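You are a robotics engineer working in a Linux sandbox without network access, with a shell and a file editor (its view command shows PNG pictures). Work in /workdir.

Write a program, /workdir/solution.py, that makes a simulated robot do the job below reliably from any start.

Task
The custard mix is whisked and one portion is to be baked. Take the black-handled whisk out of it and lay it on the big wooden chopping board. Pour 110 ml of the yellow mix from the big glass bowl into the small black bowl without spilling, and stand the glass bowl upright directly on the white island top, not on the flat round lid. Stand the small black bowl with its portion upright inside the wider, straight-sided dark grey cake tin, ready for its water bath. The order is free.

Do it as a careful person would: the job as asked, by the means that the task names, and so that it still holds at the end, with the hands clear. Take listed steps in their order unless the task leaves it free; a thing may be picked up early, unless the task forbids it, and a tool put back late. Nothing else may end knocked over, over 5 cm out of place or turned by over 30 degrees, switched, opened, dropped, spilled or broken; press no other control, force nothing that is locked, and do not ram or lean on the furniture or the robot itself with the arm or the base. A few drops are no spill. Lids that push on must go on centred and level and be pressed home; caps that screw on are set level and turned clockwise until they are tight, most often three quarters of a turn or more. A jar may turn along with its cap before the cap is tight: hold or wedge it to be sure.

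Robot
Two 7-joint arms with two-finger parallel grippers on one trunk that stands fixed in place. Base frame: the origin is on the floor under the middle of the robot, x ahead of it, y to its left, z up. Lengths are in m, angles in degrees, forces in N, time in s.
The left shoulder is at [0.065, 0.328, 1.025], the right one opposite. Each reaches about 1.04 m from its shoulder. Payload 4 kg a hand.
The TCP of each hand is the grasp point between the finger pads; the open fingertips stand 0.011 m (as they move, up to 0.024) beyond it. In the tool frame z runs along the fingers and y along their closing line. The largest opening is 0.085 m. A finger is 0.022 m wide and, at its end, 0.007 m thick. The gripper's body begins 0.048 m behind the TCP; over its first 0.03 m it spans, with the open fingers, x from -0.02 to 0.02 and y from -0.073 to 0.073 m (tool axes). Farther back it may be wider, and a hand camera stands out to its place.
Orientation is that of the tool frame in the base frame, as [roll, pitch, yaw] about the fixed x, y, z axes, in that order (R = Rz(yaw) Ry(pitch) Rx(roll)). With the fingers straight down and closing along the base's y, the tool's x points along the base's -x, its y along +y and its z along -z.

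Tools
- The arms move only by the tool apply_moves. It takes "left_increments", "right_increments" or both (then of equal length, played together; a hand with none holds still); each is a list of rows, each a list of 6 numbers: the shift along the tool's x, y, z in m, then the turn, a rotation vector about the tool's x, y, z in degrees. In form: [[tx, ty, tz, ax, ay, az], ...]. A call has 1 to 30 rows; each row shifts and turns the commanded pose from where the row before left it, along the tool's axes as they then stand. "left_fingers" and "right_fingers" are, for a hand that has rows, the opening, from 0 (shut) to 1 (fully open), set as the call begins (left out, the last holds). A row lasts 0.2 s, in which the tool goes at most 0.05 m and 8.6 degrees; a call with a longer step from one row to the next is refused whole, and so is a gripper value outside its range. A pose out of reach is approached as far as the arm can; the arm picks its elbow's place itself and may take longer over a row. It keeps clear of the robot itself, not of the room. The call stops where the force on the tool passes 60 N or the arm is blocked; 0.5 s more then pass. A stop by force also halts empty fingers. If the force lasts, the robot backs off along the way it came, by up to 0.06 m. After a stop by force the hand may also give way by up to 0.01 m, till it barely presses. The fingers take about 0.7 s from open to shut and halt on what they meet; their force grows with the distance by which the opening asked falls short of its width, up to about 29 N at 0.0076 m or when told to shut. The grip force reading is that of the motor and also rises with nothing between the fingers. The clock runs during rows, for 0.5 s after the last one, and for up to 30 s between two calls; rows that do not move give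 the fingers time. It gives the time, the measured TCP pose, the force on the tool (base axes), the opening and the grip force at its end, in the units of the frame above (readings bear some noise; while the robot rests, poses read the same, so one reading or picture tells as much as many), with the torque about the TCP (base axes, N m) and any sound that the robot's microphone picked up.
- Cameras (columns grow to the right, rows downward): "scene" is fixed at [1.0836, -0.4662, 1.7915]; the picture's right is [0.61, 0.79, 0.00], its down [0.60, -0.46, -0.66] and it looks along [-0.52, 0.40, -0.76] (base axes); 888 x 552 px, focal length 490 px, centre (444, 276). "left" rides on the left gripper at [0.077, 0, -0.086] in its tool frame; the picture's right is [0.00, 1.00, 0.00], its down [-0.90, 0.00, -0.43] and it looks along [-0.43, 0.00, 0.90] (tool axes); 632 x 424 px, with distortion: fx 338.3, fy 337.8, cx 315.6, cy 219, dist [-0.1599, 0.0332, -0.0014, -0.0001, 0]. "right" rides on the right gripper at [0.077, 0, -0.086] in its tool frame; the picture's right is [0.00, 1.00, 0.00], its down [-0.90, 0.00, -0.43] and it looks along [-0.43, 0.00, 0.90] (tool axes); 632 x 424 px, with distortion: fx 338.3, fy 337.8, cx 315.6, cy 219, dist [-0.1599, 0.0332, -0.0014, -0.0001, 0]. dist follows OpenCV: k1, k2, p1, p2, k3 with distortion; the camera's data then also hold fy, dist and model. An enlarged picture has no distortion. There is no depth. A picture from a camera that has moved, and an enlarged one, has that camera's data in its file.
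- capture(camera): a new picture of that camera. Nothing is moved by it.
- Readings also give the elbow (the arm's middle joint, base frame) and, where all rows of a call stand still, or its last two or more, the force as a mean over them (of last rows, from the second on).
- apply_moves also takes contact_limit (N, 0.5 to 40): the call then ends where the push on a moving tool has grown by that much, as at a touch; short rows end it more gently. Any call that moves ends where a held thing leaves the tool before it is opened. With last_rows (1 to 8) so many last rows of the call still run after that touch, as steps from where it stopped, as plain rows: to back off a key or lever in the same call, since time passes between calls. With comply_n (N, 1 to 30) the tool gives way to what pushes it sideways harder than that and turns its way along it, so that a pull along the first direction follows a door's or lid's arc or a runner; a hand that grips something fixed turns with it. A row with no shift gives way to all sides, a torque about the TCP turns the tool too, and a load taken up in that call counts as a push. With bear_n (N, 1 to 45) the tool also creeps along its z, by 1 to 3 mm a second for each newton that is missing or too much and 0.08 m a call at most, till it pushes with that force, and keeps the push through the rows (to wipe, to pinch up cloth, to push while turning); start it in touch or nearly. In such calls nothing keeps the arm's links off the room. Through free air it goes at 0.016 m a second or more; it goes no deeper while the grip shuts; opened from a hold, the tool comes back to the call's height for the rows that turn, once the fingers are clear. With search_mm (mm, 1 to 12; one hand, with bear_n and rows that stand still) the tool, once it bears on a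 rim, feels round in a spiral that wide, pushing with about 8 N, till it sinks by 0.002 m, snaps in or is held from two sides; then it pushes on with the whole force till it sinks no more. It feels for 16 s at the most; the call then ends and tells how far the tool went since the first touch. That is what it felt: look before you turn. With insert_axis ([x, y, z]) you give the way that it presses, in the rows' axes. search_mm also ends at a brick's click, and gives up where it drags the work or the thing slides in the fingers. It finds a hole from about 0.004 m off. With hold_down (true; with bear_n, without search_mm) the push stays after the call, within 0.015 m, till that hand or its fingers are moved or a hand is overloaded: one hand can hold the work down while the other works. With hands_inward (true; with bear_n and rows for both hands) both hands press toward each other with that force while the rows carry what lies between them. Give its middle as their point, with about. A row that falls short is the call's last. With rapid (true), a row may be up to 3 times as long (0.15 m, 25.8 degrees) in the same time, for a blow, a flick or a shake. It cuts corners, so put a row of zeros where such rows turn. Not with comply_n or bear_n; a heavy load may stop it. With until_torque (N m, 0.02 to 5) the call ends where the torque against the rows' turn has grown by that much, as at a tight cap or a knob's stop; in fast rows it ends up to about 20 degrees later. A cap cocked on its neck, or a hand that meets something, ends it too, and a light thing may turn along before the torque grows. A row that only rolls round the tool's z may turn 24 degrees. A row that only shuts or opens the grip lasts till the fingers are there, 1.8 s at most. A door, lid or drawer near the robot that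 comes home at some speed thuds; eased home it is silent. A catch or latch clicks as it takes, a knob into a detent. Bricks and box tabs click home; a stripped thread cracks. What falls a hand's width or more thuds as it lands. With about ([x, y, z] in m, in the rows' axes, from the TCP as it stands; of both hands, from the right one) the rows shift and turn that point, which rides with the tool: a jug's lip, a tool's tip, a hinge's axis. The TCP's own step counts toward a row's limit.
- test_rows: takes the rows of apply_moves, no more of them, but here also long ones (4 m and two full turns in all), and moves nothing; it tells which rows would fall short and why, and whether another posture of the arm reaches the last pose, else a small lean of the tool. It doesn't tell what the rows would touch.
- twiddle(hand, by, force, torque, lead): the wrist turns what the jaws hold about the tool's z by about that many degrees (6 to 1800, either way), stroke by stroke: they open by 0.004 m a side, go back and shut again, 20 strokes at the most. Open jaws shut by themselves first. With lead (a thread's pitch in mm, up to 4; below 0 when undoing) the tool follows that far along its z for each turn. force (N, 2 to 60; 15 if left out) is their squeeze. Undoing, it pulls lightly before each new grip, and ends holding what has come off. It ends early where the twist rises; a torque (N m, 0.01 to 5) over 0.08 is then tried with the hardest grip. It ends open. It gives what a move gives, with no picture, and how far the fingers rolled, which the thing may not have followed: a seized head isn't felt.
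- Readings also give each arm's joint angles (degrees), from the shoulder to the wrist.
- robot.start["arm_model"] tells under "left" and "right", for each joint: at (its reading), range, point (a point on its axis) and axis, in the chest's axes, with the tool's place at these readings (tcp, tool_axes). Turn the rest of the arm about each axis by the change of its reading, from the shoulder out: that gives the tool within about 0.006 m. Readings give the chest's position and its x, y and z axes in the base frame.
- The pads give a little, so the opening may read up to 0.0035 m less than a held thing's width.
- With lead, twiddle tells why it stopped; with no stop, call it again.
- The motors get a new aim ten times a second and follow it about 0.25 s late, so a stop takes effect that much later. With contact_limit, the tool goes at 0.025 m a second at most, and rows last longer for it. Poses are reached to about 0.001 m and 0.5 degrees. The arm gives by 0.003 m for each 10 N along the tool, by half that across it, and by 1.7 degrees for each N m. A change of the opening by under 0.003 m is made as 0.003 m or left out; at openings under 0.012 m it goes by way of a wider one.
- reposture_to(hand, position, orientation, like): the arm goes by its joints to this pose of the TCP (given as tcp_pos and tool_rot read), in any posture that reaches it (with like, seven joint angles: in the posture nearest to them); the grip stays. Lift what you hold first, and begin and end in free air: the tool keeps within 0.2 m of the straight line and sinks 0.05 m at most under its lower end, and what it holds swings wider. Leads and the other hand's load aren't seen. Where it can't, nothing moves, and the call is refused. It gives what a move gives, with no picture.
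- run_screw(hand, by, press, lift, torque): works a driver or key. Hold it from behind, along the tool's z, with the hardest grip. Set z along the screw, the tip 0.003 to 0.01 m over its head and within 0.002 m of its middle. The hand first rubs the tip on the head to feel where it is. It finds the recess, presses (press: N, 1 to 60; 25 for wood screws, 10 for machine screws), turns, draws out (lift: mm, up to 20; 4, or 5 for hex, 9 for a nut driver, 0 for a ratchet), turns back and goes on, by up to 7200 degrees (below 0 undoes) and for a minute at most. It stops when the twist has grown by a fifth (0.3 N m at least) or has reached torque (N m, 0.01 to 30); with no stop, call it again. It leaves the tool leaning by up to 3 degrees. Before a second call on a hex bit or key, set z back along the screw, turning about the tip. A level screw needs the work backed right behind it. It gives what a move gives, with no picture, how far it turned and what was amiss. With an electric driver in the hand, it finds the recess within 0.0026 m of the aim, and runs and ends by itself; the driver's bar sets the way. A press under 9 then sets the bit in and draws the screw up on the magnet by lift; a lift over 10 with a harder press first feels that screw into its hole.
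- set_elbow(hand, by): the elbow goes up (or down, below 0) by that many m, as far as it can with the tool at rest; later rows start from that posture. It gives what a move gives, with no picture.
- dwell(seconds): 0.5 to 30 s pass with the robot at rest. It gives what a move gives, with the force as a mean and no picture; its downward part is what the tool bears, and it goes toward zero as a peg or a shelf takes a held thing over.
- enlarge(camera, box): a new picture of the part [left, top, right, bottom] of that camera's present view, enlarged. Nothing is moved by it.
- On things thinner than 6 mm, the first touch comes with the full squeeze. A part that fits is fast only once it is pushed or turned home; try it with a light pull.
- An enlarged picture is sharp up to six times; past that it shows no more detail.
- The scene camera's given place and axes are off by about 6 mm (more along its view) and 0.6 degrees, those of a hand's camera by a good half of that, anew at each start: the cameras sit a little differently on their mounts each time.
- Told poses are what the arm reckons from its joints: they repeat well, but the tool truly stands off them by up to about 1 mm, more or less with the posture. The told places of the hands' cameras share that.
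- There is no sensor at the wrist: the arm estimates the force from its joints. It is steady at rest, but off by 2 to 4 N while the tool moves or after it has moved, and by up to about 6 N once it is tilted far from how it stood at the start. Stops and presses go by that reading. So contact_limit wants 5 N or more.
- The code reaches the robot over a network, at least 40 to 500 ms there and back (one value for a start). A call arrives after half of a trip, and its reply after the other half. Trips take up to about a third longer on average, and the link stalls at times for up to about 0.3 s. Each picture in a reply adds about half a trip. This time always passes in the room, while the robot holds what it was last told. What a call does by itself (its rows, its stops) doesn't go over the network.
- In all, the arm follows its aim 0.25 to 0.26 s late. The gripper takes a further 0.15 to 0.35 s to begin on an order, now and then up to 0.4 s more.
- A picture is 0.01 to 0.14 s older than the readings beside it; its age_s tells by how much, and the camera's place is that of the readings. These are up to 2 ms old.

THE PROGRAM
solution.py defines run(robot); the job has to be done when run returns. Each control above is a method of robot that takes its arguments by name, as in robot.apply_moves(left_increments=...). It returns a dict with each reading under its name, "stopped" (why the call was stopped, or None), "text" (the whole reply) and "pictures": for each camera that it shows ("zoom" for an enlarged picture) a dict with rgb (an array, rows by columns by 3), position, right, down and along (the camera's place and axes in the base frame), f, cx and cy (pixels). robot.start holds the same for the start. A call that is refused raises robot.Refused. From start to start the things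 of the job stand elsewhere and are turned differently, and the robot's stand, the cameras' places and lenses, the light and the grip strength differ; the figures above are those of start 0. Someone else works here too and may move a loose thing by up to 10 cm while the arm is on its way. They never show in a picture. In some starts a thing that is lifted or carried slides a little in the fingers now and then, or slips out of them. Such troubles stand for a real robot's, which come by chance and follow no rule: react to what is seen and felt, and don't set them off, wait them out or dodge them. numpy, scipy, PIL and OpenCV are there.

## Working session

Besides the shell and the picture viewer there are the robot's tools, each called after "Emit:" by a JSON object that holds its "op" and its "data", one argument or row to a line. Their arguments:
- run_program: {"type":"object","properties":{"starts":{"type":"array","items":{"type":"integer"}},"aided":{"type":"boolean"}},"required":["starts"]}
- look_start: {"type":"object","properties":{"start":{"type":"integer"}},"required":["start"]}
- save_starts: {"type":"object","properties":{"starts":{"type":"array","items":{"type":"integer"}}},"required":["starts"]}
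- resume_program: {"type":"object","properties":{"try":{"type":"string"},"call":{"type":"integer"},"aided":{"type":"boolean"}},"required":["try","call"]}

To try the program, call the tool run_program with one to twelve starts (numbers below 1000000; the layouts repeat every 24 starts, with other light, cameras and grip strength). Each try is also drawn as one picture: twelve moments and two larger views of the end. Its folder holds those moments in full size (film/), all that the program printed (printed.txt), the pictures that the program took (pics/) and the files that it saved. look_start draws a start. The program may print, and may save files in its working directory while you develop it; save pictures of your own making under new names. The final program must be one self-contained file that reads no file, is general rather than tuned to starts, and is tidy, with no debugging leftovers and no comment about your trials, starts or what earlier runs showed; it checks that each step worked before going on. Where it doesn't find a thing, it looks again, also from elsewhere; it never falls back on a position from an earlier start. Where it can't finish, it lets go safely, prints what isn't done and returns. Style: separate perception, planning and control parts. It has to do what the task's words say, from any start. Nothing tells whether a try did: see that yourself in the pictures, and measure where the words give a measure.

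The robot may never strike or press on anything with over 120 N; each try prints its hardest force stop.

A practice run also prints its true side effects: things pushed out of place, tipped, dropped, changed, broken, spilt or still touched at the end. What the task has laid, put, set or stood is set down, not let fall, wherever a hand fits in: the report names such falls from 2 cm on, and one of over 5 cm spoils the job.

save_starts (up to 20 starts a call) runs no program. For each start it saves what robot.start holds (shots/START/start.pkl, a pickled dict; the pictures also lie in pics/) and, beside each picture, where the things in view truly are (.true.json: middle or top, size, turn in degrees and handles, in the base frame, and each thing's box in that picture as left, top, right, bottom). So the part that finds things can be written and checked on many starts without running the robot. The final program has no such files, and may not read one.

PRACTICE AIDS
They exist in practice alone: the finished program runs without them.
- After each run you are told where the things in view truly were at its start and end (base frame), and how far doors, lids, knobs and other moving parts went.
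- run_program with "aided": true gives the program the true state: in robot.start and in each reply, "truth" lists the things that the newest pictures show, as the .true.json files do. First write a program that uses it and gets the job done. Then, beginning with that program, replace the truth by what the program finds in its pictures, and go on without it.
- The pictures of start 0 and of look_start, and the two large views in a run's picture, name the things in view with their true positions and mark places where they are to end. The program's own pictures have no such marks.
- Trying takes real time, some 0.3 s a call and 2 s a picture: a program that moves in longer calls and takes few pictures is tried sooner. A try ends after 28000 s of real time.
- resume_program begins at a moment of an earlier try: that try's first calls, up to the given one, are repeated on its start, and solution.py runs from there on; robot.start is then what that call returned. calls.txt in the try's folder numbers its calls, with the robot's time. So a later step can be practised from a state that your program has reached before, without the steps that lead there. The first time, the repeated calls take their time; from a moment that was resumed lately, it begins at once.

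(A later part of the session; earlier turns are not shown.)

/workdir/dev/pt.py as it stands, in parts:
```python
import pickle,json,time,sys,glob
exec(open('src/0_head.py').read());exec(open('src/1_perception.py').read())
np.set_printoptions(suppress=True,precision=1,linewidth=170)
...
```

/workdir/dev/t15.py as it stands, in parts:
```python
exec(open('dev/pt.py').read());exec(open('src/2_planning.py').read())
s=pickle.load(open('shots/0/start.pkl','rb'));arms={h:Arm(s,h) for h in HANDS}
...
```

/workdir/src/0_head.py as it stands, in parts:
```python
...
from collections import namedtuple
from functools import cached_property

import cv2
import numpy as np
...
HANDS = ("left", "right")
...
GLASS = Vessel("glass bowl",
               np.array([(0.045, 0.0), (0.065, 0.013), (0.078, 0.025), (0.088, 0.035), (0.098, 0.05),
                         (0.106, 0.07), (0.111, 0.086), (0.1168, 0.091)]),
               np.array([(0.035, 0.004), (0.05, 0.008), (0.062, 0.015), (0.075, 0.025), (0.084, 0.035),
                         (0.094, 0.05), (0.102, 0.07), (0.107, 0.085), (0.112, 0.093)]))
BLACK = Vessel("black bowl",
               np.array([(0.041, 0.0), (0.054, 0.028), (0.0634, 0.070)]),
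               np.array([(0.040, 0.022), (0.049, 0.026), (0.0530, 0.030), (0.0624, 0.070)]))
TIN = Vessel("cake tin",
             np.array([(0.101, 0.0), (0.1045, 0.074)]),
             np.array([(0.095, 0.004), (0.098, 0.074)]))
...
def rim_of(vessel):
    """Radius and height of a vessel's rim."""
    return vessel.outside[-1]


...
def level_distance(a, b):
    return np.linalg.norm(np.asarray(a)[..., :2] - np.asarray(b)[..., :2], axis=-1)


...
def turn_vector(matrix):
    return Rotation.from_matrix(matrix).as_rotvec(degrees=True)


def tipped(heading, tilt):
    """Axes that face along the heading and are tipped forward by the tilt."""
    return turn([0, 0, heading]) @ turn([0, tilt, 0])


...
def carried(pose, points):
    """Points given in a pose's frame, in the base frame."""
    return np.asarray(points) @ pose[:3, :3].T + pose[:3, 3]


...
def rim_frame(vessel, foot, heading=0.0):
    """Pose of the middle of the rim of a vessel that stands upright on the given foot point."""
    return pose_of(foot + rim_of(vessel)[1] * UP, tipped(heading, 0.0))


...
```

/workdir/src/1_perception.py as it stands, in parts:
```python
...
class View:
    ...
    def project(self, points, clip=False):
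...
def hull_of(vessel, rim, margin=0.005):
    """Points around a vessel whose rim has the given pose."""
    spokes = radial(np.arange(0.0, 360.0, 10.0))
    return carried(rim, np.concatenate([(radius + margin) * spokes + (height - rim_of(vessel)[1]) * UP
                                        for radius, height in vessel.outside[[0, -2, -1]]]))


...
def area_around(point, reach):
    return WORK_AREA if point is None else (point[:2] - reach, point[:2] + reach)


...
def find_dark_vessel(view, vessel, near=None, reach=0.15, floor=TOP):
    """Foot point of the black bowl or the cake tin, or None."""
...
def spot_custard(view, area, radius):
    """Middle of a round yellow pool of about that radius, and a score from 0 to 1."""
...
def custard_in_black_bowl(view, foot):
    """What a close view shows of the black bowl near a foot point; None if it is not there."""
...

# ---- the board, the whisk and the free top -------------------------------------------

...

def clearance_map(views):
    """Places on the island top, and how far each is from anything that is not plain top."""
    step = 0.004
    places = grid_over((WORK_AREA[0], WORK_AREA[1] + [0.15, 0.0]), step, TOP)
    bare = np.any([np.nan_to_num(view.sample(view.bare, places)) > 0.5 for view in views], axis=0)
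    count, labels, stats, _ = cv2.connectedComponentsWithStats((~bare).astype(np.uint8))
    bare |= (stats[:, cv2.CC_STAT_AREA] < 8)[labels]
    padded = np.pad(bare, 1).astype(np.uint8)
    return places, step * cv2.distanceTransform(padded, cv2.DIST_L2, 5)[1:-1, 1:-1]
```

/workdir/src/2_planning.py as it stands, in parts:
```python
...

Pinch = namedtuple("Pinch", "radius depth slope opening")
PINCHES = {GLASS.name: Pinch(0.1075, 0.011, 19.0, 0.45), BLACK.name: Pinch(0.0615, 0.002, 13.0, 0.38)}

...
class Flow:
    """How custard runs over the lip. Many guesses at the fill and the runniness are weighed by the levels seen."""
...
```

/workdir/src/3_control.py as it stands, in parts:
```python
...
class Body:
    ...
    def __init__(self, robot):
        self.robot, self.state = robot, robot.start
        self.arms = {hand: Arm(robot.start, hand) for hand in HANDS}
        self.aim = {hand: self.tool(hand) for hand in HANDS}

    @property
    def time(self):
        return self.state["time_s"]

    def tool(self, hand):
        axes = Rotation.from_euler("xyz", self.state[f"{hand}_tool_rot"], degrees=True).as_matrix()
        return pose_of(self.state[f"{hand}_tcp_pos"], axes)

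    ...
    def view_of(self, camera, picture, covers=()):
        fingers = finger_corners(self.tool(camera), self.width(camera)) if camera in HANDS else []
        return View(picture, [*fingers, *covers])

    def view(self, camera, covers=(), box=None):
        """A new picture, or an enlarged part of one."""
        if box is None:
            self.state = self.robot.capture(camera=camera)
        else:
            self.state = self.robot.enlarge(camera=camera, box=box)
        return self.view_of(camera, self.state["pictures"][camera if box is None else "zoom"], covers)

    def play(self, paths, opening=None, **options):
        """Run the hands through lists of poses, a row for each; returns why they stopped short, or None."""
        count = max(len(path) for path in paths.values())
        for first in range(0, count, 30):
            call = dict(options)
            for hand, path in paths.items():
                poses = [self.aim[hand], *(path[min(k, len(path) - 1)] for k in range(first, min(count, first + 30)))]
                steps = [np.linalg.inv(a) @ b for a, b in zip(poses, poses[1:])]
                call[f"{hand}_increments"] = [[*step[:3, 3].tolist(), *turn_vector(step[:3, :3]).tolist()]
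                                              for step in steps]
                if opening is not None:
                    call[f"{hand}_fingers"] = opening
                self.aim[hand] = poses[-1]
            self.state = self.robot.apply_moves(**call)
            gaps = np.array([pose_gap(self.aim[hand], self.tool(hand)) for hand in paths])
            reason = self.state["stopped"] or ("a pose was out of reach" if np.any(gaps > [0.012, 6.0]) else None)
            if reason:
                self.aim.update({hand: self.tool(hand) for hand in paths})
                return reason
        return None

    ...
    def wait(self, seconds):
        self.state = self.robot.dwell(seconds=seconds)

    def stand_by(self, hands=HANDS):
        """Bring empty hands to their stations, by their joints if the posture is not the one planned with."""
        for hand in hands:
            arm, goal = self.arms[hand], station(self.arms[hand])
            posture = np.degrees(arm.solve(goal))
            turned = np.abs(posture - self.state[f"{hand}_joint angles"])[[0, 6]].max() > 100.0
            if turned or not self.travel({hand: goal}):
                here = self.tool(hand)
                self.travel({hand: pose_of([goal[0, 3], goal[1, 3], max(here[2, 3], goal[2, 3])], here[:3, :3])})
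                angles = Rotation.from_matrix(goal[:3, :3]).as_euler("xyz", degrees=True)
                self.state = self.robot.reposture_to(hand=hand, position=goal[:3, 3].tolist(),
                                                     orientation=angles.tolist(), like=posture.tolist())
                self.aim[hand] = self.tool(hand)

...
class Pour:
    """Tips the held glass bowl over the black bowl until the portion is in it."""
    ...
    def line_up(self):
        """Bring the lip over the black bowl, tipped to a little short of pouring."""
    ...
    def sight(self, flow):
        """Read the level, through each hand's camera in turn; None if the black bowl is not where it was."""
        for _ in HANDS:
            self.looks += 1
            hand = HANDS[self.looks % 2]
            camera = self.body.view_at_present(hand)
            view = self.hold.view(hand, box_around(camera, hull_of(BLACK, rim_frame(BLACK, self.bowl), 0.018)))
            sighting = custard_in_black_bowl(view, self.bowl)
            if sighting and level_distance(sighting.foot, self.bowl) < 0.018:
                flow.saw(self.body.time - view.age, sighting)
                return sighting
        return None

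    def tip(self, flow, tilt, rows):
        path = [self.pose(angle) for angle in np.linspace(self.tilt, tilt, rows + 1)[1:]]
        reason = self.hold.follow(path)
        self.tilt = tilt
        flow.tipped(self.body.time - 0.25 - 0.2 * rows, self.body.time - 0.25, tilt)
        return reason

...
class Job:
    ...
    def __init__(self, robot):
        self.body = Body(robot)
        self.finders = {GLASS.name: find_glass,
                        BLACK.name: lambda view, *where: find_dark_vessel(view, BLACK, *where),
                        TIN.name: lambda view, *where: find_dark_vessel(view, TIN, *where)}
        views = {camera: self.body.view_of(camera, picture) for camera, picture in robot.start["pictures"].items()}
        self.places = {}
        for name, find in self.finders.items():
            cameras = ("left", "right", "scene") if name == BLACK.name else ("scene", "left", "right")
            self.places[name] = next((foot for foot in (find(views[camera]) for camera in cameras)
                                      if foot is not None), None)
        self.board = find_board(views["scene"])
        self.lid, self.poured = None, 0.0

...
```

```bash
cd /workdir; df -h . | tail -1; ls runs/005_start0/pics runs/006_start0/pics | head -30; python3 - <<'E'
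p=open('src/0_head.py').read()
p=p.replace("from functools import cached_property\n","from functools import cached_property\nfrom itertools import chain, islice\n")
open('src/0_head.py','w').write(p)
p=open('src/2_planning.py').read()
p=p.replace('''Pinch = namedtuple("Pinch", "radius depth slope opening")
PINCHES = {GLASS.name: Pinch(0.1075, 0.011, 19.0, 0.45), BLACK.name: Pinch(0.0615, 0.002, 13.0, 0.38)}''','''# A pinch on a rim: where, the slope of the wall there, the opening before it and the least width it reads.
Pinch = namedtuple("Pinch", "radius depth slope opening thinnest")
PINCHES = {GLASS.name: Pinch(0.1075, 0.011, 19.0, 0.45, 0.003), BLACK.name: Pinch(0.0615, 0.002, 13.0, 0.38, -1.0)}''')
open('src/2_planning.py','w').write(p)
p=open('src/1_perception.py').read()
p=p.replace('''def clearance_map(views):
    """Places on the island top, and how far each is from anything that is not plain top."""''','''def clearance_map(views, bowl=None):
    """Places on the island top, and how far each is from anything but plain top or the given black bowl."""''')
p=p.replace('''    count, labels, stats, _ = cv2''','''    if bowl is not None:
        bare |= (level_distance(places, bowl) < rim_of(BLACK)[0] + 0.015) & (places[..., 0] > bowl[0] - 0.04)
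    _, labels, stats, _ = cv2''')
p=p.replace('''# ---- the board, the whisk''','''def portion_in_tin(view, near, reach):
    """Whether a pool as small as the black bowl's lies within the cake tin; None if the tin is not seen."""
    tin = find_dark_vessel(view, TIN, near, reach)
    if tin is None:
        return None
    pool, score = spot_custard(view, area_around(tin, 0.1), 0.05)
    return score > 0.35 and level_distance(pool, tin) < 0.05


# ---- the board, the whisk''')
open('src/1_perception.py','w').write(p)
p=open('src/3_control.py').read()
p=p.replace('''        self.aim = {hand: self.tool(hand) for hand in HANDS}

    @property''','''        self.aim = {hand: self.tool(hand) for hand in HANDS}
        self.first_tools = dict(self.aim)
        self.first_views = {camera: self.view_of(camera, picture)
                            for camera, picture in robot.start["pictures"].items()}

    @property''')
p=p.replace('''    def play(self, paths''','''    def box_around(self, hand, points):
        """The part of a hand camera's picture in which these points now lie."""
        view = self.first_views[hand]
        pixels = view.project(carried(self.first_tools[hand] @ np.linalg.inv(self.tool(hand)), points))
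        low = np.clip(pixels.min(0), 0, view.size - 60)
        high = np.clip(pixels.max(0), low + 60, view.size)
        return [int(value) for value in (*low, *high)]

    def play(self, paths''')
p=p.replace('''            camera = self.body.view_at_present(hand)
            view = self.hold.view(hand, box_around(camera, hull_of(BLACK, rim_frame(BLACK, self.bowl), 0.018)))
''','''            view = self.hold.view(hand, self.body.box_around(hand, hull_of(BLACK, rim_frame(BLACK, self.bowl), 0.02)))
''')
p=p.replace('''        views = {camera: self.body.view_of(camera, picture) for camera, picture in robot.start["pictures"].items()}
''','''        views = self.body.first_views
''')
open('src/3_control.py','w').write(p)
E
cat > dev/wrap.py <<'E'

# ---------------- dev wrapper ----------------
import pickle as _pk, time as _tm, traceback as _tb
np.set_printoptions(suppress=True, precision=3, linewidth=200)
_S = {'n': 0, 'truth': {}, 'meta': {}}
def _f(x):
    if isinstance(x, np.ndarray):
        if x.shape == (4, 4): return 'P%s r%s' % (x[:3, 3].round(4), turn_vector(x[:3, :3]).round(1))
        return str(x.round(4)) if x.size < 10 else 'arr'
    if isinstance(x, (tuple, list)): return '(' + ', '.join(_f(v) for v in x) + ')'
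    if isinstance(x, float): return '%.3f' % x
    return str(x)[:80]
class _Proxy:
    def __init__(s, r): s.r = r; s.start = r.start; s.Refused = r.Refused; s.note(r.start)
    def note(s, r):
        for t in r.get('truth') or []:
            key = t['name'] + ('' if 'centre' in t else '_top'); v = (t.get('centre', t.get('top')), t.get('tilt'), t.get('handles'))
            if _S['truth'].get(key) != v and t['name'] in ('whisk', 'glass mixing bowl', 'black bowl', 'cake tin', 'chopping board', 'bowl lid'): print('      TRUTH', key, *[a for a in v if a is not None])
            _S['truth'][key] = v
    def __getattr__(s, name):
        def call(**k):
            r = getattr(s.r, name)(**k); _S['n'] += 1
            ex = [l for l in r['text'].split('\n') if l and not l.startswith(('left_', 'right_', 'time_s', 'chest', 'left joints', 'right joints'))]
            if name in ('capture', 'enlarge'):
                p = list(r['pictures'].values())[0]
                print('%3d %6.1f %s %s %s' % (_S['n'], r['time_s'], name, k['camera'], k.get('box', '')))
                _pk.dump(({**p, 'rgb': cv2.imencode('.png', p['rgb'])[1] if _KEEP else None}, r.get('truth'), {a: b for a, b in r.items() if a != 'pictures'}), open('v%03d.pkl' % _S['n'], 'wb'))
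            else:
                hs = [h for h in HANDS if h + '_increments' in k or k.get('hand') == h]
                print('%3d %6.1f %s' % (_S['n'], r['time_s'], name[:6]), *['%s n%d %s F%s w%.4f J%s' % (h[0], len(k.get(h + '_increments', [])), r[h + '_tcp_pos'], [round(v) for v in r[h + '_contact_force']], r[h + '_grip_width'], [round(v) for v in r[h + '_joint angles']]) for h in hs], ex or '', ('STOP ' + r['stopped']) if r['stopped'] else '')
            s.note(r); return r
        return call
def _log(name, owner=None):
    g = globals(); fn = getattr(owner, name) if owner else g[name]
    def w(*a, **k):
        t = _tm.process_time(); out = fn(*a, **k)
        print('      %s%s -> %s [%.2fs]' % (name, ' ' + a[1].name if len(a) > 1 and isinstance(a[1], Vessel) else '', _f(out), _tm.process_time() - t)); return out
    if owner: setattr(owner, name, w)
    else: g[name] = w
for _n in ('spot_dark_vessel', 'fit_dark_rim', 'spot_custard', 'fit_standing_glass', 'fit_held_glass', 'custard_in_glass', 'custard_in_black_bowl', 'find_board', 'find_whisk', 'handle_is_at', 'lies_on', 'pouring_heading', 'glass_heading', 'portion_in_tin'): _log(_n)
_log('lower', Hold); _log('estimate', Flow); _log('wanted_tilt', Flow)
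_KEEP = True
_run = run
def run(robot):
    if _DRY:
        def dry(self):
            global brimming_tilt
            old = brimming_tilt; brimming_tilt = lambda v: old(v) - 5
            try: self.line_up()
            finally: brimming_tilt = old
            flow = Flow(self.fill, 0, self.body.time, self.tilt); self.sight(flow); self.sight(flow); self.poured = 110
        Pour.run = dry
        g = globals(); g['portion_in_tin'] = lambda *a: True
    try: _run(_Proxy(robot))
    except Exception: print(_tb.format_exc())
E
cat > dev/build.sh <<'E'
#!/bin/bash
# build.sh final | wet | dry
cd /workdir
cat src/0_head.py src/1_perception.py src/2_planning.py src/3_control.py > solution.py
if [ "$1" != final ]; then echo "_DRY = $([ "$1" = dry ] && echo True || echo False)" >> solution.py; cat dev/wrap.py >> solution.py; [ -n "$2" ] && cat "$2" >> solution.py; fi
python3 -c "import solution" && wc -l solution.py; rm -rf __pycache__
E
chmod +x dev/build.sh; dev/build.sh dry
```

```text
/dev/vda        252G  1.6G   80G   2% /
runs/005_start0/pics:
031_left.json
031_left.png
032_right.json
032_right.png
036_zoom.json
036_zoom.png
038_zoom.json
038_zoom.png
041_left.json
041_left.png
042_right.json
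042_right.png
046_scene.json
046_scene.png
048_zoom.json
048_zoom.png
049_left.json
049_left.png
050_right.json
050_right.png

runs/006_start0/pics:
052_right.json
052_right.png
054_zoom.json
054_zoom.png
057_zoom.json
057_zoom.png
058_zoom.json
1511 solution.py
```

Emit:
{"op": "run_program", "data": {
  "starts": [0,6,2],
  "aided": true
}}

```text
start 0: the program ran to its end; ended at 28 s after 7 calls; force stops 0; side effects: none; picture: runs/008_start0/film.png
truly, at the start (base frame, m): whisk middle [0.572, 0.028, 0.999], turned 11.0 degrees; big chopping board top [0.612, -0.322, 0.959], turned 90.0 degrees; glass mixing bowl middle [0.647, 0.038, 0.96], turned 90.0 degrees; black bowl middle [0.466, 0.264, 0.945], turned -165.0 degrees; island top [0.83, 0.02, 0.91], turned 90.0 degrees; cake tin top [0.74, 0.31, 0.914], turned 90.0 degrees; bowl lid middle [0.632, 0.036, 0.915], turned 90.0 degrees; chopping board middle [0.612, -0.322, 0.935], turned 89.0 degrees
truly, at the end (base frame, m): whisk middle [0.572, 0.028, 0.999], turned 11.0 degrees; big chopping board top [0.612, -0.322, 0.959], turned 90.0 degrees; glass mixing bowl middle [0.647, 0.038, 0.96], turned 90.0 degrees; black bowl middle [0.466, 0.264, 0.945], turned -165.0 degrees; island top [0.83, 0.02, 0.91], turned 90.0 degrees; cake tin top [0.74, 0.31, 0.914], turned 90.0 degrees; chopping board middle [0.612, -0.322, 0.935], turned 89.0 degrees; measuring jug middle [0.667, -0.588, 0.969], turned -5.0 degrees; sieve middle [0.675, 0.531, 0.932], turned -153.0 degrees; spent vanilla pod middle [0.824, -0.251, 0.912], turned 94.0 degrees; kitchen timer dial middle [0.835, -0.48, 0.958], turned to 0.0 degrees (shut 0.0, open 355.0); kitchen timer middle [0.835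, -0.48, 0.927], turned 80.0 degrees; bowl lid middle [0.632, 0.036, 0.915], turned 90.0 degrees; cake tin middle [0.74, 0.31, 0.947], turned 90.0 degrees
truly, parts that move: kitchen timer dial turns from 0 (shut) to 355 (open) degrees: 0 at the start, 0 to 0 on the way, 0 at the end
  TRUTH whisk [0.572, 0.028, 0.999] 29 [[0.495, 0.013, 1.042]]
      TRUTH glass mixing bowl [0.647, 0.038, 0.96] 0
      TRUTH black bowl [0.466, 0.264, 0.945] 0
      TRUTH cake tin_top [0.74, 0.31, 0.914]
      TRUTH bowl lid [0.632, 0.036, 0.915] 0
      TRUTH chopping board [0.612, -0.322, 0.935] 0
      spot_custard -> ([0.644 0.052 0.95 ], 0.966) [0.62s]
      fit_standing_glass -> ([0.649 0.045 0.913], 0.508) [0.11s]
      spot_dark_vessel black bowl -> ([0.452 0.268 0.91 ], 0.924) [0.43s]
      fit_dark_rim black bowl -> (P[0.465 0.265 0.98 ] r[0. 0. 0.], 1.000) [0.03s]
      spot_dark_vessel cake tin -> ([0.748 0.316 0.91 ], 0.958) [0.46s]
      fit_dark_rim cake tin -> (P[0.745 0.314 0.984] r[0. 0. 0.], 0.924) [0.02s]
      find_board -> P[ 0.613 -0.318  0.96 ] r[0. 0. 0.] [1.33s]
  1    4.3 apply_ l n3 [0.3802, 0.3798, 1.2266] F[0, -1, 0] w0.0852 J[108, -28, 71, 72, 29, 115, 154]  
  2   12.2 repost l n0 [0.3801, 0.38, 1.1898] F[-1, 1, 1] w0.0852 J[-14, -16, 1, 98, -6, 73, 15]  
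      TRUTH cake tin [0.74, 0.31, 0.947] 0
  3   14.2 apply_ r n5 [0.3797, -0.2604, 1.1907] F[0, 1, -1] w0.0852 J[19, 2, 7, 78, 0, 100, 168]  
  4   24.5 repost r n0 [0.38, -0.2597, 1.1899] F[0, -1, 0] w0.0852 J[13, -15, -5, 98, 7, 74, -18]  
  5   25.5 apply_ l n1 [0.3802, 0.38, 1.1899] F[-1, 1, 1] w0.0852 J[-14, -16, 1, 98, -6, 73, 15]  
  6   27.5 apply_ r n4 [0.5016, -0.32, 1.1495] F[0, 0, 0] w0.0000 J[10, -4, 8, 99, 1, 55, -1]  
Traceback (most recent call last):
  File "solution.py", line 1510, in run
    try: _run(_Proxy(robot))
         ~~~~^^^^^^^^^^^^^^^
  File "solution.py", line 1450, in run
    step()
    ~~~~^^
  File "solution.py", line 1266, in move_whisk
    self.board = self.search("chopping board", None if self.board is None else self.board[:3, 3], find_board)
                 ~~~~~~~~~~~^^^^^^^^^^^^^^^^^^^^^^^^^^^^^^^^^^^^^^^^^^^^^^^^^^^^^^^^^^^^^^^^^^^^^^^^^^^^^^^^^
  File "solution.py", line 1196, in search
    view = self.body.look(hand, target)
  File "solution.py", line 998, in look
    return self.view(hand) if pose is not None and self.travel({hand: pose}, 0.0) else None
           ~~~~~~~~~^^^^^^
  File "solution.py", line 932, in view
    self.state = self.robot.capture(camera=camera)
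                 ~~~~~~~~~~~~~~~~~~^^^^^^^^^^^^^^^
  File "solution.py", line 1482, in call
    print('%3d %6.1f %s %s %s' % (_S['n'], r['time_s'], name, k['camera'], k.get('box', '')))
                                           ~^^^^^^^^^^
KeyError: 'time_s'

start 6: the program ran to its end; ended at 30 s after 7 calls; force stops 0; side effects: none; picture: runs/008_start6/film.png
truly, at the start (base frame, m): whisk middle [0.472, 0.028, 0.999], turned 11.0 degrees; big chopping board top [0.512, -0.322, 0.959], turned 90.0 degrees; glass mixing bowl middle [0.547, 0.038, 0.96], turned 90.0 degrees; black bowl middle [0.348, 0.252, 0.945], turned 93.0 degrees; island top [0.73, 0.02, 0.91], turned 90.0 degrees; cake tin top [0.64, 0.31, 0.914], turned 90.0 degrees; bowl lid middle [0.532, 0.036, 0.915], turned 90.0 degrees; chopping board middle [0.512, -0.322, 0.935], turned 89.0 degrees; cake tin middle [0.64, 0.31, 0.947], turned 90.0 degrees
truly, at the end (base frame, m): whisk middle [0.472, 0.028, 0.999], turned 11.0 degrees; big chopping board top [0.512, -0.322, 0.959], turned 90.0 degrees; glass mixing bowl middle [0.547, 0.038, 0.96], turned 90.0 degrees; black bowl middle [0.348, 0.252, 0.945], turned 93.0 degrees; island top [0.73, 0.02, 0.91], turned 90.0 degrees; cake tin top [0.64, 0.31, 0.914], turned 90.0 degrees; chopping board middle [0.512, -0.322, 0.935], turned 89.0 degrees; sieve middle [0.575, 0.532, 0.932], turned -153.0 degrees; measuring jug middle [0.567, -0.588, 0.969], turned -5.0 degrees; cake tin middle [0.64, 0.31, 0.947], turned 90.0 degrees; spent vanilla pod middle [0.724, -0.251, 0.912], turned 94.0 degrees; kitchen timer dial middle [0.735, -0.48, 0.958], turned to 0.0 degrees (shut 0.0, open 355.0); kitchen timer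 middle [0.735, -0.48, 0.927], turned 80.0 degrees
truly, parts that move: kitchen timer dial turns from 0 (shut) to 355 (open) degrees: 0 at the start, 0 to 0 on the way, 0 at the end
472, 0.028, 0.999] 29 [[0.395, 0.013, 1.042]]
      TRUTH glass mixing bowl [0.547, 0.038, 0.96] 0
      TRUTH black bowl [0.348, 0.252, 0.945] 0
      TRUTH cake tin_top [0.64, 0.31, 0.914]
      TRUTH bowl lid [0.532, 0.036, 0.915] 0
      TRUTH chopping board [0.512, -0.322, 0.935] 0
      TRUTH cake tin [0.64, 0.31, 0.947] 0
      spot_custard -> ([0.54  0.044 0.95 ], 0.925) [0.54s]
      fit_standing_glass -> ([0.54  0.043 0.913], 0.458) [0.12s]
      spot_dark_vessel black bowl -> ([0.348 0.244 0.91 ], 0.964) [0.45s]
      fit_dark_rim black bowl -> (P[0.345 0.251 0.98 ] r[0. 0. 0.], 0.667) [0.04s]
      spot_dark_vessel cake tin -> ([0.636 0.316 0.91 ], 0.986) [0.45s]
      fit_dark_rim cake tin -> (P[0.634 0.317 0.984] r[0. 0. 0.], 0.940) [0.03s]
      find_board -> P[ 0.508 -0.32   0.96 ] r[ 0.  0. -3.] [1.28s]
  1    5.8 apply_ l n5 [0.3807, 0.3792, 1.2171] F[0, -2, 1] w0.0851 J[97, -13, 88, 74, 13, 106, 174]  
  2   14.8 repost l n0 [0.3794, 0.3801, 1.1903] F[2, -2, -1] w0.0851 J[-13, -16, 1, 98, -6, 74, 15]  
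  3   17.0 apply_ r n6 [0.3798, -0.2606, 1.2215] F[0, 0, -2] w0.0851 J[-13, 4, -28, 70, 2, 106, 166]  
  4   27.2 repost r n0 [0.3797, -0.2603, 1.1906] F[2, -2, -1] w0.0851 J[14, -15, -4, 98, 7, 74, -18]  
  5   28.2 apply_ l n1 [0.3802, 0.3795, 1.19] F[2, -3, -1] w0.0851 J[-13, -16, 2, 99, -6, 73, 15]  
  6   29.9 apply_ r n2 [0.397, -0.3215, 1.1495] F[1, -1, -1] w0.0000 J[13, -19, 8, 110, 5, 59, -6]  
Traceback (most recent call last):
  File "solution.py", line 1510, in run
    try: _run(_Proxy(robot))
         ~~~~^^^^^^^^^^^^^^^
  File "solution.py", line 1450, in run
    step()
    ~~~~^^
  File "solution.py", line 1266, in move_whisk
    self.board = self.search("chopping board", None if self.board is None else self.board[:3, 3], find_board)
                 ~~~~~~~~~~~^^^^^^^^^^^^^^^^^^^^^^^^^^^^^^^^^^^^^^^^^^^^^^^^^^^^^^^^^^^^^^^^^^^^^^^^^^^^^^^^^
  File "solution.py", line 1196, in search
    view = self.body.look(hand, target)
  File "solution.py", line 998, in look
    return self.view(hand) if pose is not None and self.travel({hand: pose}, 0.0) else None
           ~~~~~~~~~^^^^^^
  File "solution.py", line 932, in view
    self.state = self.robot.capture(camera=camera)
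                 ~~~~~~~~~~~~~~~~~~^^^^^^^^^^^^^^^
  File "solution.py", line 1482, in call
    print('%3d %6.1f %s %s %s' % (_S['n'], r['time_s'], name, k['camera'], k.get('box', '')))
                                           ~^^^^^^^^^^
KeyError: 'time_s'

start 2: the program ran to its end; ended at 30 s after 7 calls; force stops 0; side effects: none; picture: runs/008_start2/film.png
truly, at the start (base frame, m): whisk middle [0.522, 0.078, 0.999], turned 11.0 degrees; big chopping board top [0.562, -0.272, 0.959], turned 90.0 degrees; glass mixing bowl middle [0.597, 0.088, 0.96], turned 90.0 degrees; black bowl middle [0.445, 0.319, 0.945], turned -98.0 degrees; island top [0.78, 0.07, 0.91], turned 90.0 degrees; cake tin top [0.69, 0.36, 0.914], turned 90.0 degrees; bowl lid middle [0.582, 0.086, 0.915], turned 90.0 degrees; chopping board middle [0.562, -0.272, 0.935], turned 89.0 degrees
truly, at the end (base frame, m): whisk middle [0.522, 0.078, 0.999], turned 11.0 degrees; big chopping board top [0.562, -0.272, 0.959], turned 90.0 degrees; glass mixing bowl middle [0.597, 0.088, 0.96], turned 90.0 degrees; black bowl middle [0.445, 0.319, 0.945], turned -98.0 degrees; island top [0.78, 0.07, 0.91], turned 90.0 degrees; cake tin top [0.69, 0.36, 0.914], turned 90.0 degrees; chopping board middle [0.562, -0.272, 0.935], turned 89.0 degrees; measuring jug middle [0.617, -0.538, 0.969], turned -5.0 degrees; sieve middle [0.625, 0.581, 0.932], turned -153.0 degrees; kitchen timer dial middle [0.785, -0.43, 0.958], turned to 0.0 degrees (shut 0.0, open 355.0); cake tin middle [0.69, 0.36, 0.947], turned 90.0 degrees; kitchen timer middle [0.785, -0.43, 0.927], turned 80.0 degrees; spent vanilla pod middle [0.774, -0.201, 0.912], turned 94.0 degrees
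truly, parts that move: kitchen timer dial turns from 0 (shut) to 355 (open) degrees: 0 at the start, 0 to 0 on the way, 0 at the end
isk [0.522, 0.078, 0.999] 29 [[0.445, 0.063, 1.042]]
      TRUTH glass mixing bowl [0.597, 0.088, 0.96] 0
      TRUTH black bowl [0.445, 0.319, 0.945] 0
      TRUTH cake tin_top [0.69, 0.36, 0.914]
      TRUTH bowl lid [0.582, 0.086, 0.915] 0
      TRUTH chopping board [0.562, -0.272, 0.935] 0
      spot_custard -> ([0.612 0.06  0.95 ], 0.718) [0.56s]
      fit_standing_glass -> ([0.606 0.07  0.913], 0.283) [0.12s]
      spot_dark_vessel black bowl -> ([0.428 0.316 0.91 ], 0.940) [0.44s]
      fit_dark_rim black bowl -> (P[0.435 0.314 0.98 ] r[0. 0. 0.], 0.702) [0.04s]
      spot_dark_vessel cake tin -> ([0.692 0.348 0.91 ], 0.922) [0.44s]
      fit_dark_rim cake tin -> (P[0.695 0.34  0.984] r[0. 0. 0.], 1.000) [0.02s]
      find_board -> P[ 0.573 -0.307  0.96 ] r[ 0.  0. -3.] [1.32s]
  1    5.2 apply_ l n5 [0.3798, 0.3804, 1.2601] F[-1, -1, 0] w0.0853 J[106, -15, 92, 63, 16, 116, 172]  
  2   14.0 repost l n0 [0.3799, 0.3796, 1.1894] F[-2, -2, -3] w0.0853 J[-12, -16, 2, 99, -6, 73, 15]  
      TRUTH cake tin [0.69, 0.36, 0.947] 0
  3   16.0 apply_ r n6 [0.3805, -0.2606, 1.1909] F[0, 0, 0] w0.0853 J[15, 2, 4, 78, 0, 100, 168]  
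  4   26.3 repost r n0 [0.3795, -0.2596, 1.19] F[0, 0, 0] w0.0853 J[16, -15, -3, 98, 8, 74, -19]  
  5   27.2 apply_ l n1 [0.38, 0.3799, 1.1898] F[0, -3, 0] w0.0853 J[-12, -16, 2, 98, -6, 73, 15]  
  6   29.1 apply_ r n3 [0.4618, -0.3107, 1.1498] F[0, 0, 1] w0.0000 J[14, -10, 8, 104, 4, 56, -4]  
Traceback (most recent call last):
  File "solution.py", line 1510, in run
    try: _run(_Proxy(robot))
         ~~~~^^^^^^^^^^^^^^^
  File "solution.py", line 1450, in run
    step()
    ~~~~^^
  File "solution.py", line 1266, in move_whisk
    self.board = self.search("chopping board", None if self.board is None else self.board[:3, 3], find_board)
                 ~~~~~~~~~~~^^^^^^^^^^^^^^^^^^^^^^^^^^^^^^^^^^^^^^^^^^^^^^^^^^^^^^^^^^^^^^^^^^^^^^^^^^^^^^^^^
  File "solution.py", line 1196, in search
    view = self.body.look(hand, target)
  File "solution.py", line 998, in look
    return self.view(hand) if pose is not None and self.travel({hand: pose}, 0.0) else None
           ~~~~~~~~~^^^^^^
  File "solution.py", line 932, in view
    self.state = self.robot.capture(camera=camera)
                 ~~~~~~~~~~~~~~~~~~^^^^^^^^^^^^^^^
  File "solution.py", line 1482, in call
    print('%3d %6.1f %s %s %s' % (_S['n'], r['time_s'], name, k['camera'], k.get('box', '')))
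                                           ~^^^^^^^^^^
KeyError: 'time_s'
```

```bash
ls /workdir/runs
```

```text
002_start0
003_start0
004_start0
005_start0
006_start0
007_start0
008_start0
008_start2
008_start6
```

```bash
cd /workdir; ls -l --time-style=full-iso solution.py runs/008_start*/ | grep -E "solution|printed|film.png|runs"; cat runs/008_start6/calls.txt; cat runs/008_start2/calls.txt
python3 - <<'E'
p=open('src/3_control.py').read()
p=p.replace('''        if box is None:
            self.state = self.robot.capture(camera=camera)
        else:
            self.state = self.robot.enlarge(camera=camera, box=box)
        return self.view_of(camera, self.state["pictures"][camera if box is None else "zoom"], covers)
''','''        reply = self.robot.capture(camera=camera) if box is None else self.robot.enlarge(camera=camera, box=box)
        self.pictures += 1
        return self.view_of(camera, reply["pictures"][camera if box is None else "zoom"], covers)
''')
p=p.replace('''        self.robot, self.state = robot, robot.start
        self.arms''','''        self.robot, self.state = robot, robot.start
        self.computed, self.pictures, self.trips = process_time(), 0, [0.2]
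        self.arms''')
p=p.replace('''    @property
    def time(self):
        return self.state["time_s"]
''','''    @property
    def trip(self):
        """How long a call takes there and back."""
        return float(np.median(self.trips))

    @property
    def time(self):
        """The robot's time now, reckoned on from its last reading."""
        return self.state["time_s"] + process_time() - self.computed + self.trip * (0.5 + 1.5 * self.pictures)

    def note(self, state, lasted=None):
        """Keep a call's readings; one that lasted a known time also tells how long the network takes."""
        if lasted is not None:
            lost = state["time_s"] - self.state["time_s"] - lasted - (process_time() - self.computed)
            self.trips.append(max(0.04, lost / (1.0 + 1.5 * self.pictures)))
        self.state, self.computed, self.pictures = state, process_time(), 0
''')
p=p.replace('''            self.state = self.robot.apply_moves(**call)
''','''            self.note(self.robot.apply_moves(**call), None if options else 0.2 * (len(poses) - 1) + 0.5)
''')
p=p.replace("self.state = self.robot.dwell(seconds=seconds)","self.note(self.robot.dwell(seconds=seconds))")
p=p.replace('''                self.state = self.robot.reposture_to(hand=hand, position=goal[:3, 3].tolist(),
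                                                     orientation=angles.tolist(), like=posture.tolist())''','''                self.note(self.robot.reposture_to(hand=hand, position=goal[:3, 3].tolist(),
                                                  orientation=angles.tolist(), like=posture.tolist()))''')
p=p.replace('''            sighting = custard_in_black_bowl(view, self.bowl)
''','''            taken = self.body.time - self.body.trip - view.age
            sighting = custard_in_black_bowl(view, self.bowl)
''').replace("flow.saw(self.body.time - view.age, sighting)","flow.saw(taken, sighting)")
p=p.replace('''        flow.tipped(self.body.time - 0.25 - 0.2 * rows, self.body.time - 0.25, tilt)
''','''        reached = self.body.state["time_s"] - 0.25
        flow.tipped(reached - 0.2 * rows, reached, tilt)
''')
open('src/3_control.py','w').write(p)
p=open('src/0_head.py').read()
p=p.replace("from itertools import chain, islice\n","from itertools import chain, islice\nfrom time import process_time\n")
open('src/0_head.py','w').write(p)
p=open('dev/wrap.py').read()
p=p.replace('''                print('%3d %6.1f %s %s %s' % (_S['n'], r['time_s'], name, k['camera'], k.get('box', '')))''','''                print('%3d        %s %s %s' % (_S['n'], name, k['camera'], k.get('box', '')), (list(r), r['text']) if _S['n'] < 8 else '')''')
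p=p.replace("{a: b for a, b in r.items() if a != 'pictures'})","_S['state'])").replace("            else:\n                hs =","            else:\n                _S['state'] = r\n                hs =")
p=p.replace("_KEEP = True","_KEEP = True\n_log('pouring_heading') if 0 else None")
p=p.replace("    try: _run(_Proxy(robot))\n    except Exception: print(_tb.format_exc())","""    import contextlib
    with open('log.txt', 'w', buffering=1) as fh, contextlib.redirect_stdout(fh):
        try: _run(_Proxy(robot))
        except Exception: print(_tb.format_exc())
    print(''.join([l for l in open('log.txt') if l.startswith(('Stopped', 'Not done', 'Traceback', 'RESULT')) or 'Error' in l]))""")
open('dev/wrap.py','w').write(p)
E
dev/build.sh dry
```

```text
-rw-r--r-- 1 agent agent 73189 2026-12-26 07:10:12.204309501 +0000 solution.py
runs/008_start0/:
-rw-r--r-- 1 agent agent 1246084 1970-01-01 00:00:00.000000000 +0000 film.png
-rw-r--r-- 1 agent agent    2504 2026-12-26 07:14:00.488299249 +0000 printed.txt
-rw-r--r-- 1 agent agent   73189 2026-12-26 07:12:51.417767295 +0000 solution.py
runs/008_start2/:
-rw-r--r-- 1 agent agent 1308604 1970-01-01 00:00:00.000000000 +0000 film.png
-rw-r--r-- 1 agent agent    2514 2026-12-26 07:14:09.720298835 +0000 printed.txt
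-rw-r--r-- 1 agent agent   73189 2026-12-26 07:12:52.007011645 +0000 solution.py
runs/008_start6/:
-rw-r--r-- 1 agent agent 1292814 1970-01-01 00:00:00.000000000 +0000 film.png
-rw-r--r-- 1 agent agent    2521 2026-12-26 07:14:05.224299037 +0000 printed.txt
-rw-r--r-- 1 agent agent   73189 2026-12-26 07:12:50.460302394 +0000 solution.py
1 5.8 s apply_moves
2 14.8 s reposture_to
3 17.0 s apply_moves
4 27.2 s reposture_to
5 28.2 s apply_moves
6 29.9 s apply_moves
7 30.2 s capture
1 5.2 s apply_moves
2 14.0 s reposture_to
3 16.0 s apply_moves
4 26.3 s reposture_to
5 27.2 s apply_moves
6 29.1 s apply_moves
7 29.3 s capture
1531 solution.py
```

Emit:
{"op": "run_program", "data": {
  "starts": [0,6],
  "aided": true
}}

```text
start 0: the program ran to its end; ended at 144 s after 62 calls; force stops 0; side effects: none; picture: runs/009_start0/film.png
truly, at the start (base frame, m): whisk middle [0.572, 0.028, 0.999], turned 11.0 degrees; big chopping board top [0.612, -0.322, 0.959], turned 90.0 degrees; glass mixing bowl middle [0.647, 0.038, 0.96], turned 90.0 degrees; black bowl middle [0.466, 0.264, 0.945], turned -165.0 degrees; island top [0.83, 0.02, 0.91], turned 90.0 degrees; cake tin top [0.74, 0.31, 0.914], turned 90.0 degrees; bowl lid middle [0.632, 0.036, 0.915], turned 90.0 degrees; chopping board middle [0.612, -0.322, 0.935], turned 89.0 degrees
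truly, at the end (base frame, m): whisk middle [0.615, -0.318, 0.983], turned 51.0 degrees; big chopping board top [0.612, -0.322, 0.959], turned 90.0 degrees; glass mixing bowl middle [0.584, 0.034, 0.96], turned 90.0 degrees; black bowl middle [0.466, 0.264, 0.945], turned -165.0 degrees; island top [0.83, 0.02, 0.91], turned 90.0 degrees; cake tin top [0.74, 0.31, 0.914], turned 90.0 degrees; chopping board middle [0.612, -0.322, 0.935], turned 89.0 degrees; sieve middle [0.675, 0.531, 0.932], turned -153.0 degrees; cake tin middle [0.74, 0.31, 0.947], turned 90.0 degrees
truly, parts that move: kitchen timer dial turns from 0 (shut) to 355 (open) degrees: 0 at the start, 0 to 0 on the way, 0 at the end
Stopped: the glass bowl could not be carried on: a pose was out of reach.
Not done: the portion is not poured; the glass bowl does not stand on the island top; the black bowl does not stand in the cake tin

start 6: the program ran to its end; ended at 284 s after 134 calls; force stops 0; side effects: none; picture: runs/009_start6/film.png
truly, at the start (base frame, m): whisk middle [0.472, 0.028, 0.999], turned 11.0 degrees; big chopping board top [0.512, -0.322, 0.959], turned 90.0 degrees; glass mixing bowl middle [0.547, 0.038, 0.96], turned 90.0 degrees; black bowl middle [0.348, 0.252, 0.945], turned 93.0 degrees; island top [0.73, 0.02, 0.91], turned 90.0 degrees; cake tin top [0.64, 0.31, 0.914], turned 90.0 degrees; bowl lid middle [0.532, 0.036, 0.915], turned 90.0 degrees; chopping board middle [0.512, -0.322, 0.935], turned 89.0 degrees; cake tin middle [0.64, 0.31, 0.947], turned 90.0 degrees
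truly, at the end (base frame, m): whisk middle [0.519, -0.315, 0.983], turned -55.0 degrees; big chopping board top [0.512, -0.322, 0.959], turned 90.0 degrees; glass mixing bowl middle [0.781, -0.027, 0.957], turned 90.0 degrees; black bowl middle [0.649, 0.314, 0.949], turned 107.0 degrees; island top [0.73, 0.02, 0.91], turned 90.0 degrees; cake tin top [0.64, 0.31, 0.914], turned 90.0 degrees; chopping board middle [0.512, -0.322, 0.935], turned 89.0 degrees; sieve middle [0.575, 0.532, 0.932], turned -153.0 degrees; cake tin middle [0.64, 0.31, 0.947], turned 90.0 degrees; bowl lid middle [0.531, 0.036, 0.915], turned 90.0 degrees; measuring jug middle [0.567, -0.588, 0.969], turned -5.0 degrees; spent vanilla pod middle [0.724, -0.251, 0.912], turned 94.0 degrees
truly, parts that move: kitchen timer dial turns from 0 (shut) to 355 (open) degrees: 0 at the start, 0 to 0 on the way, 0 at the end
```

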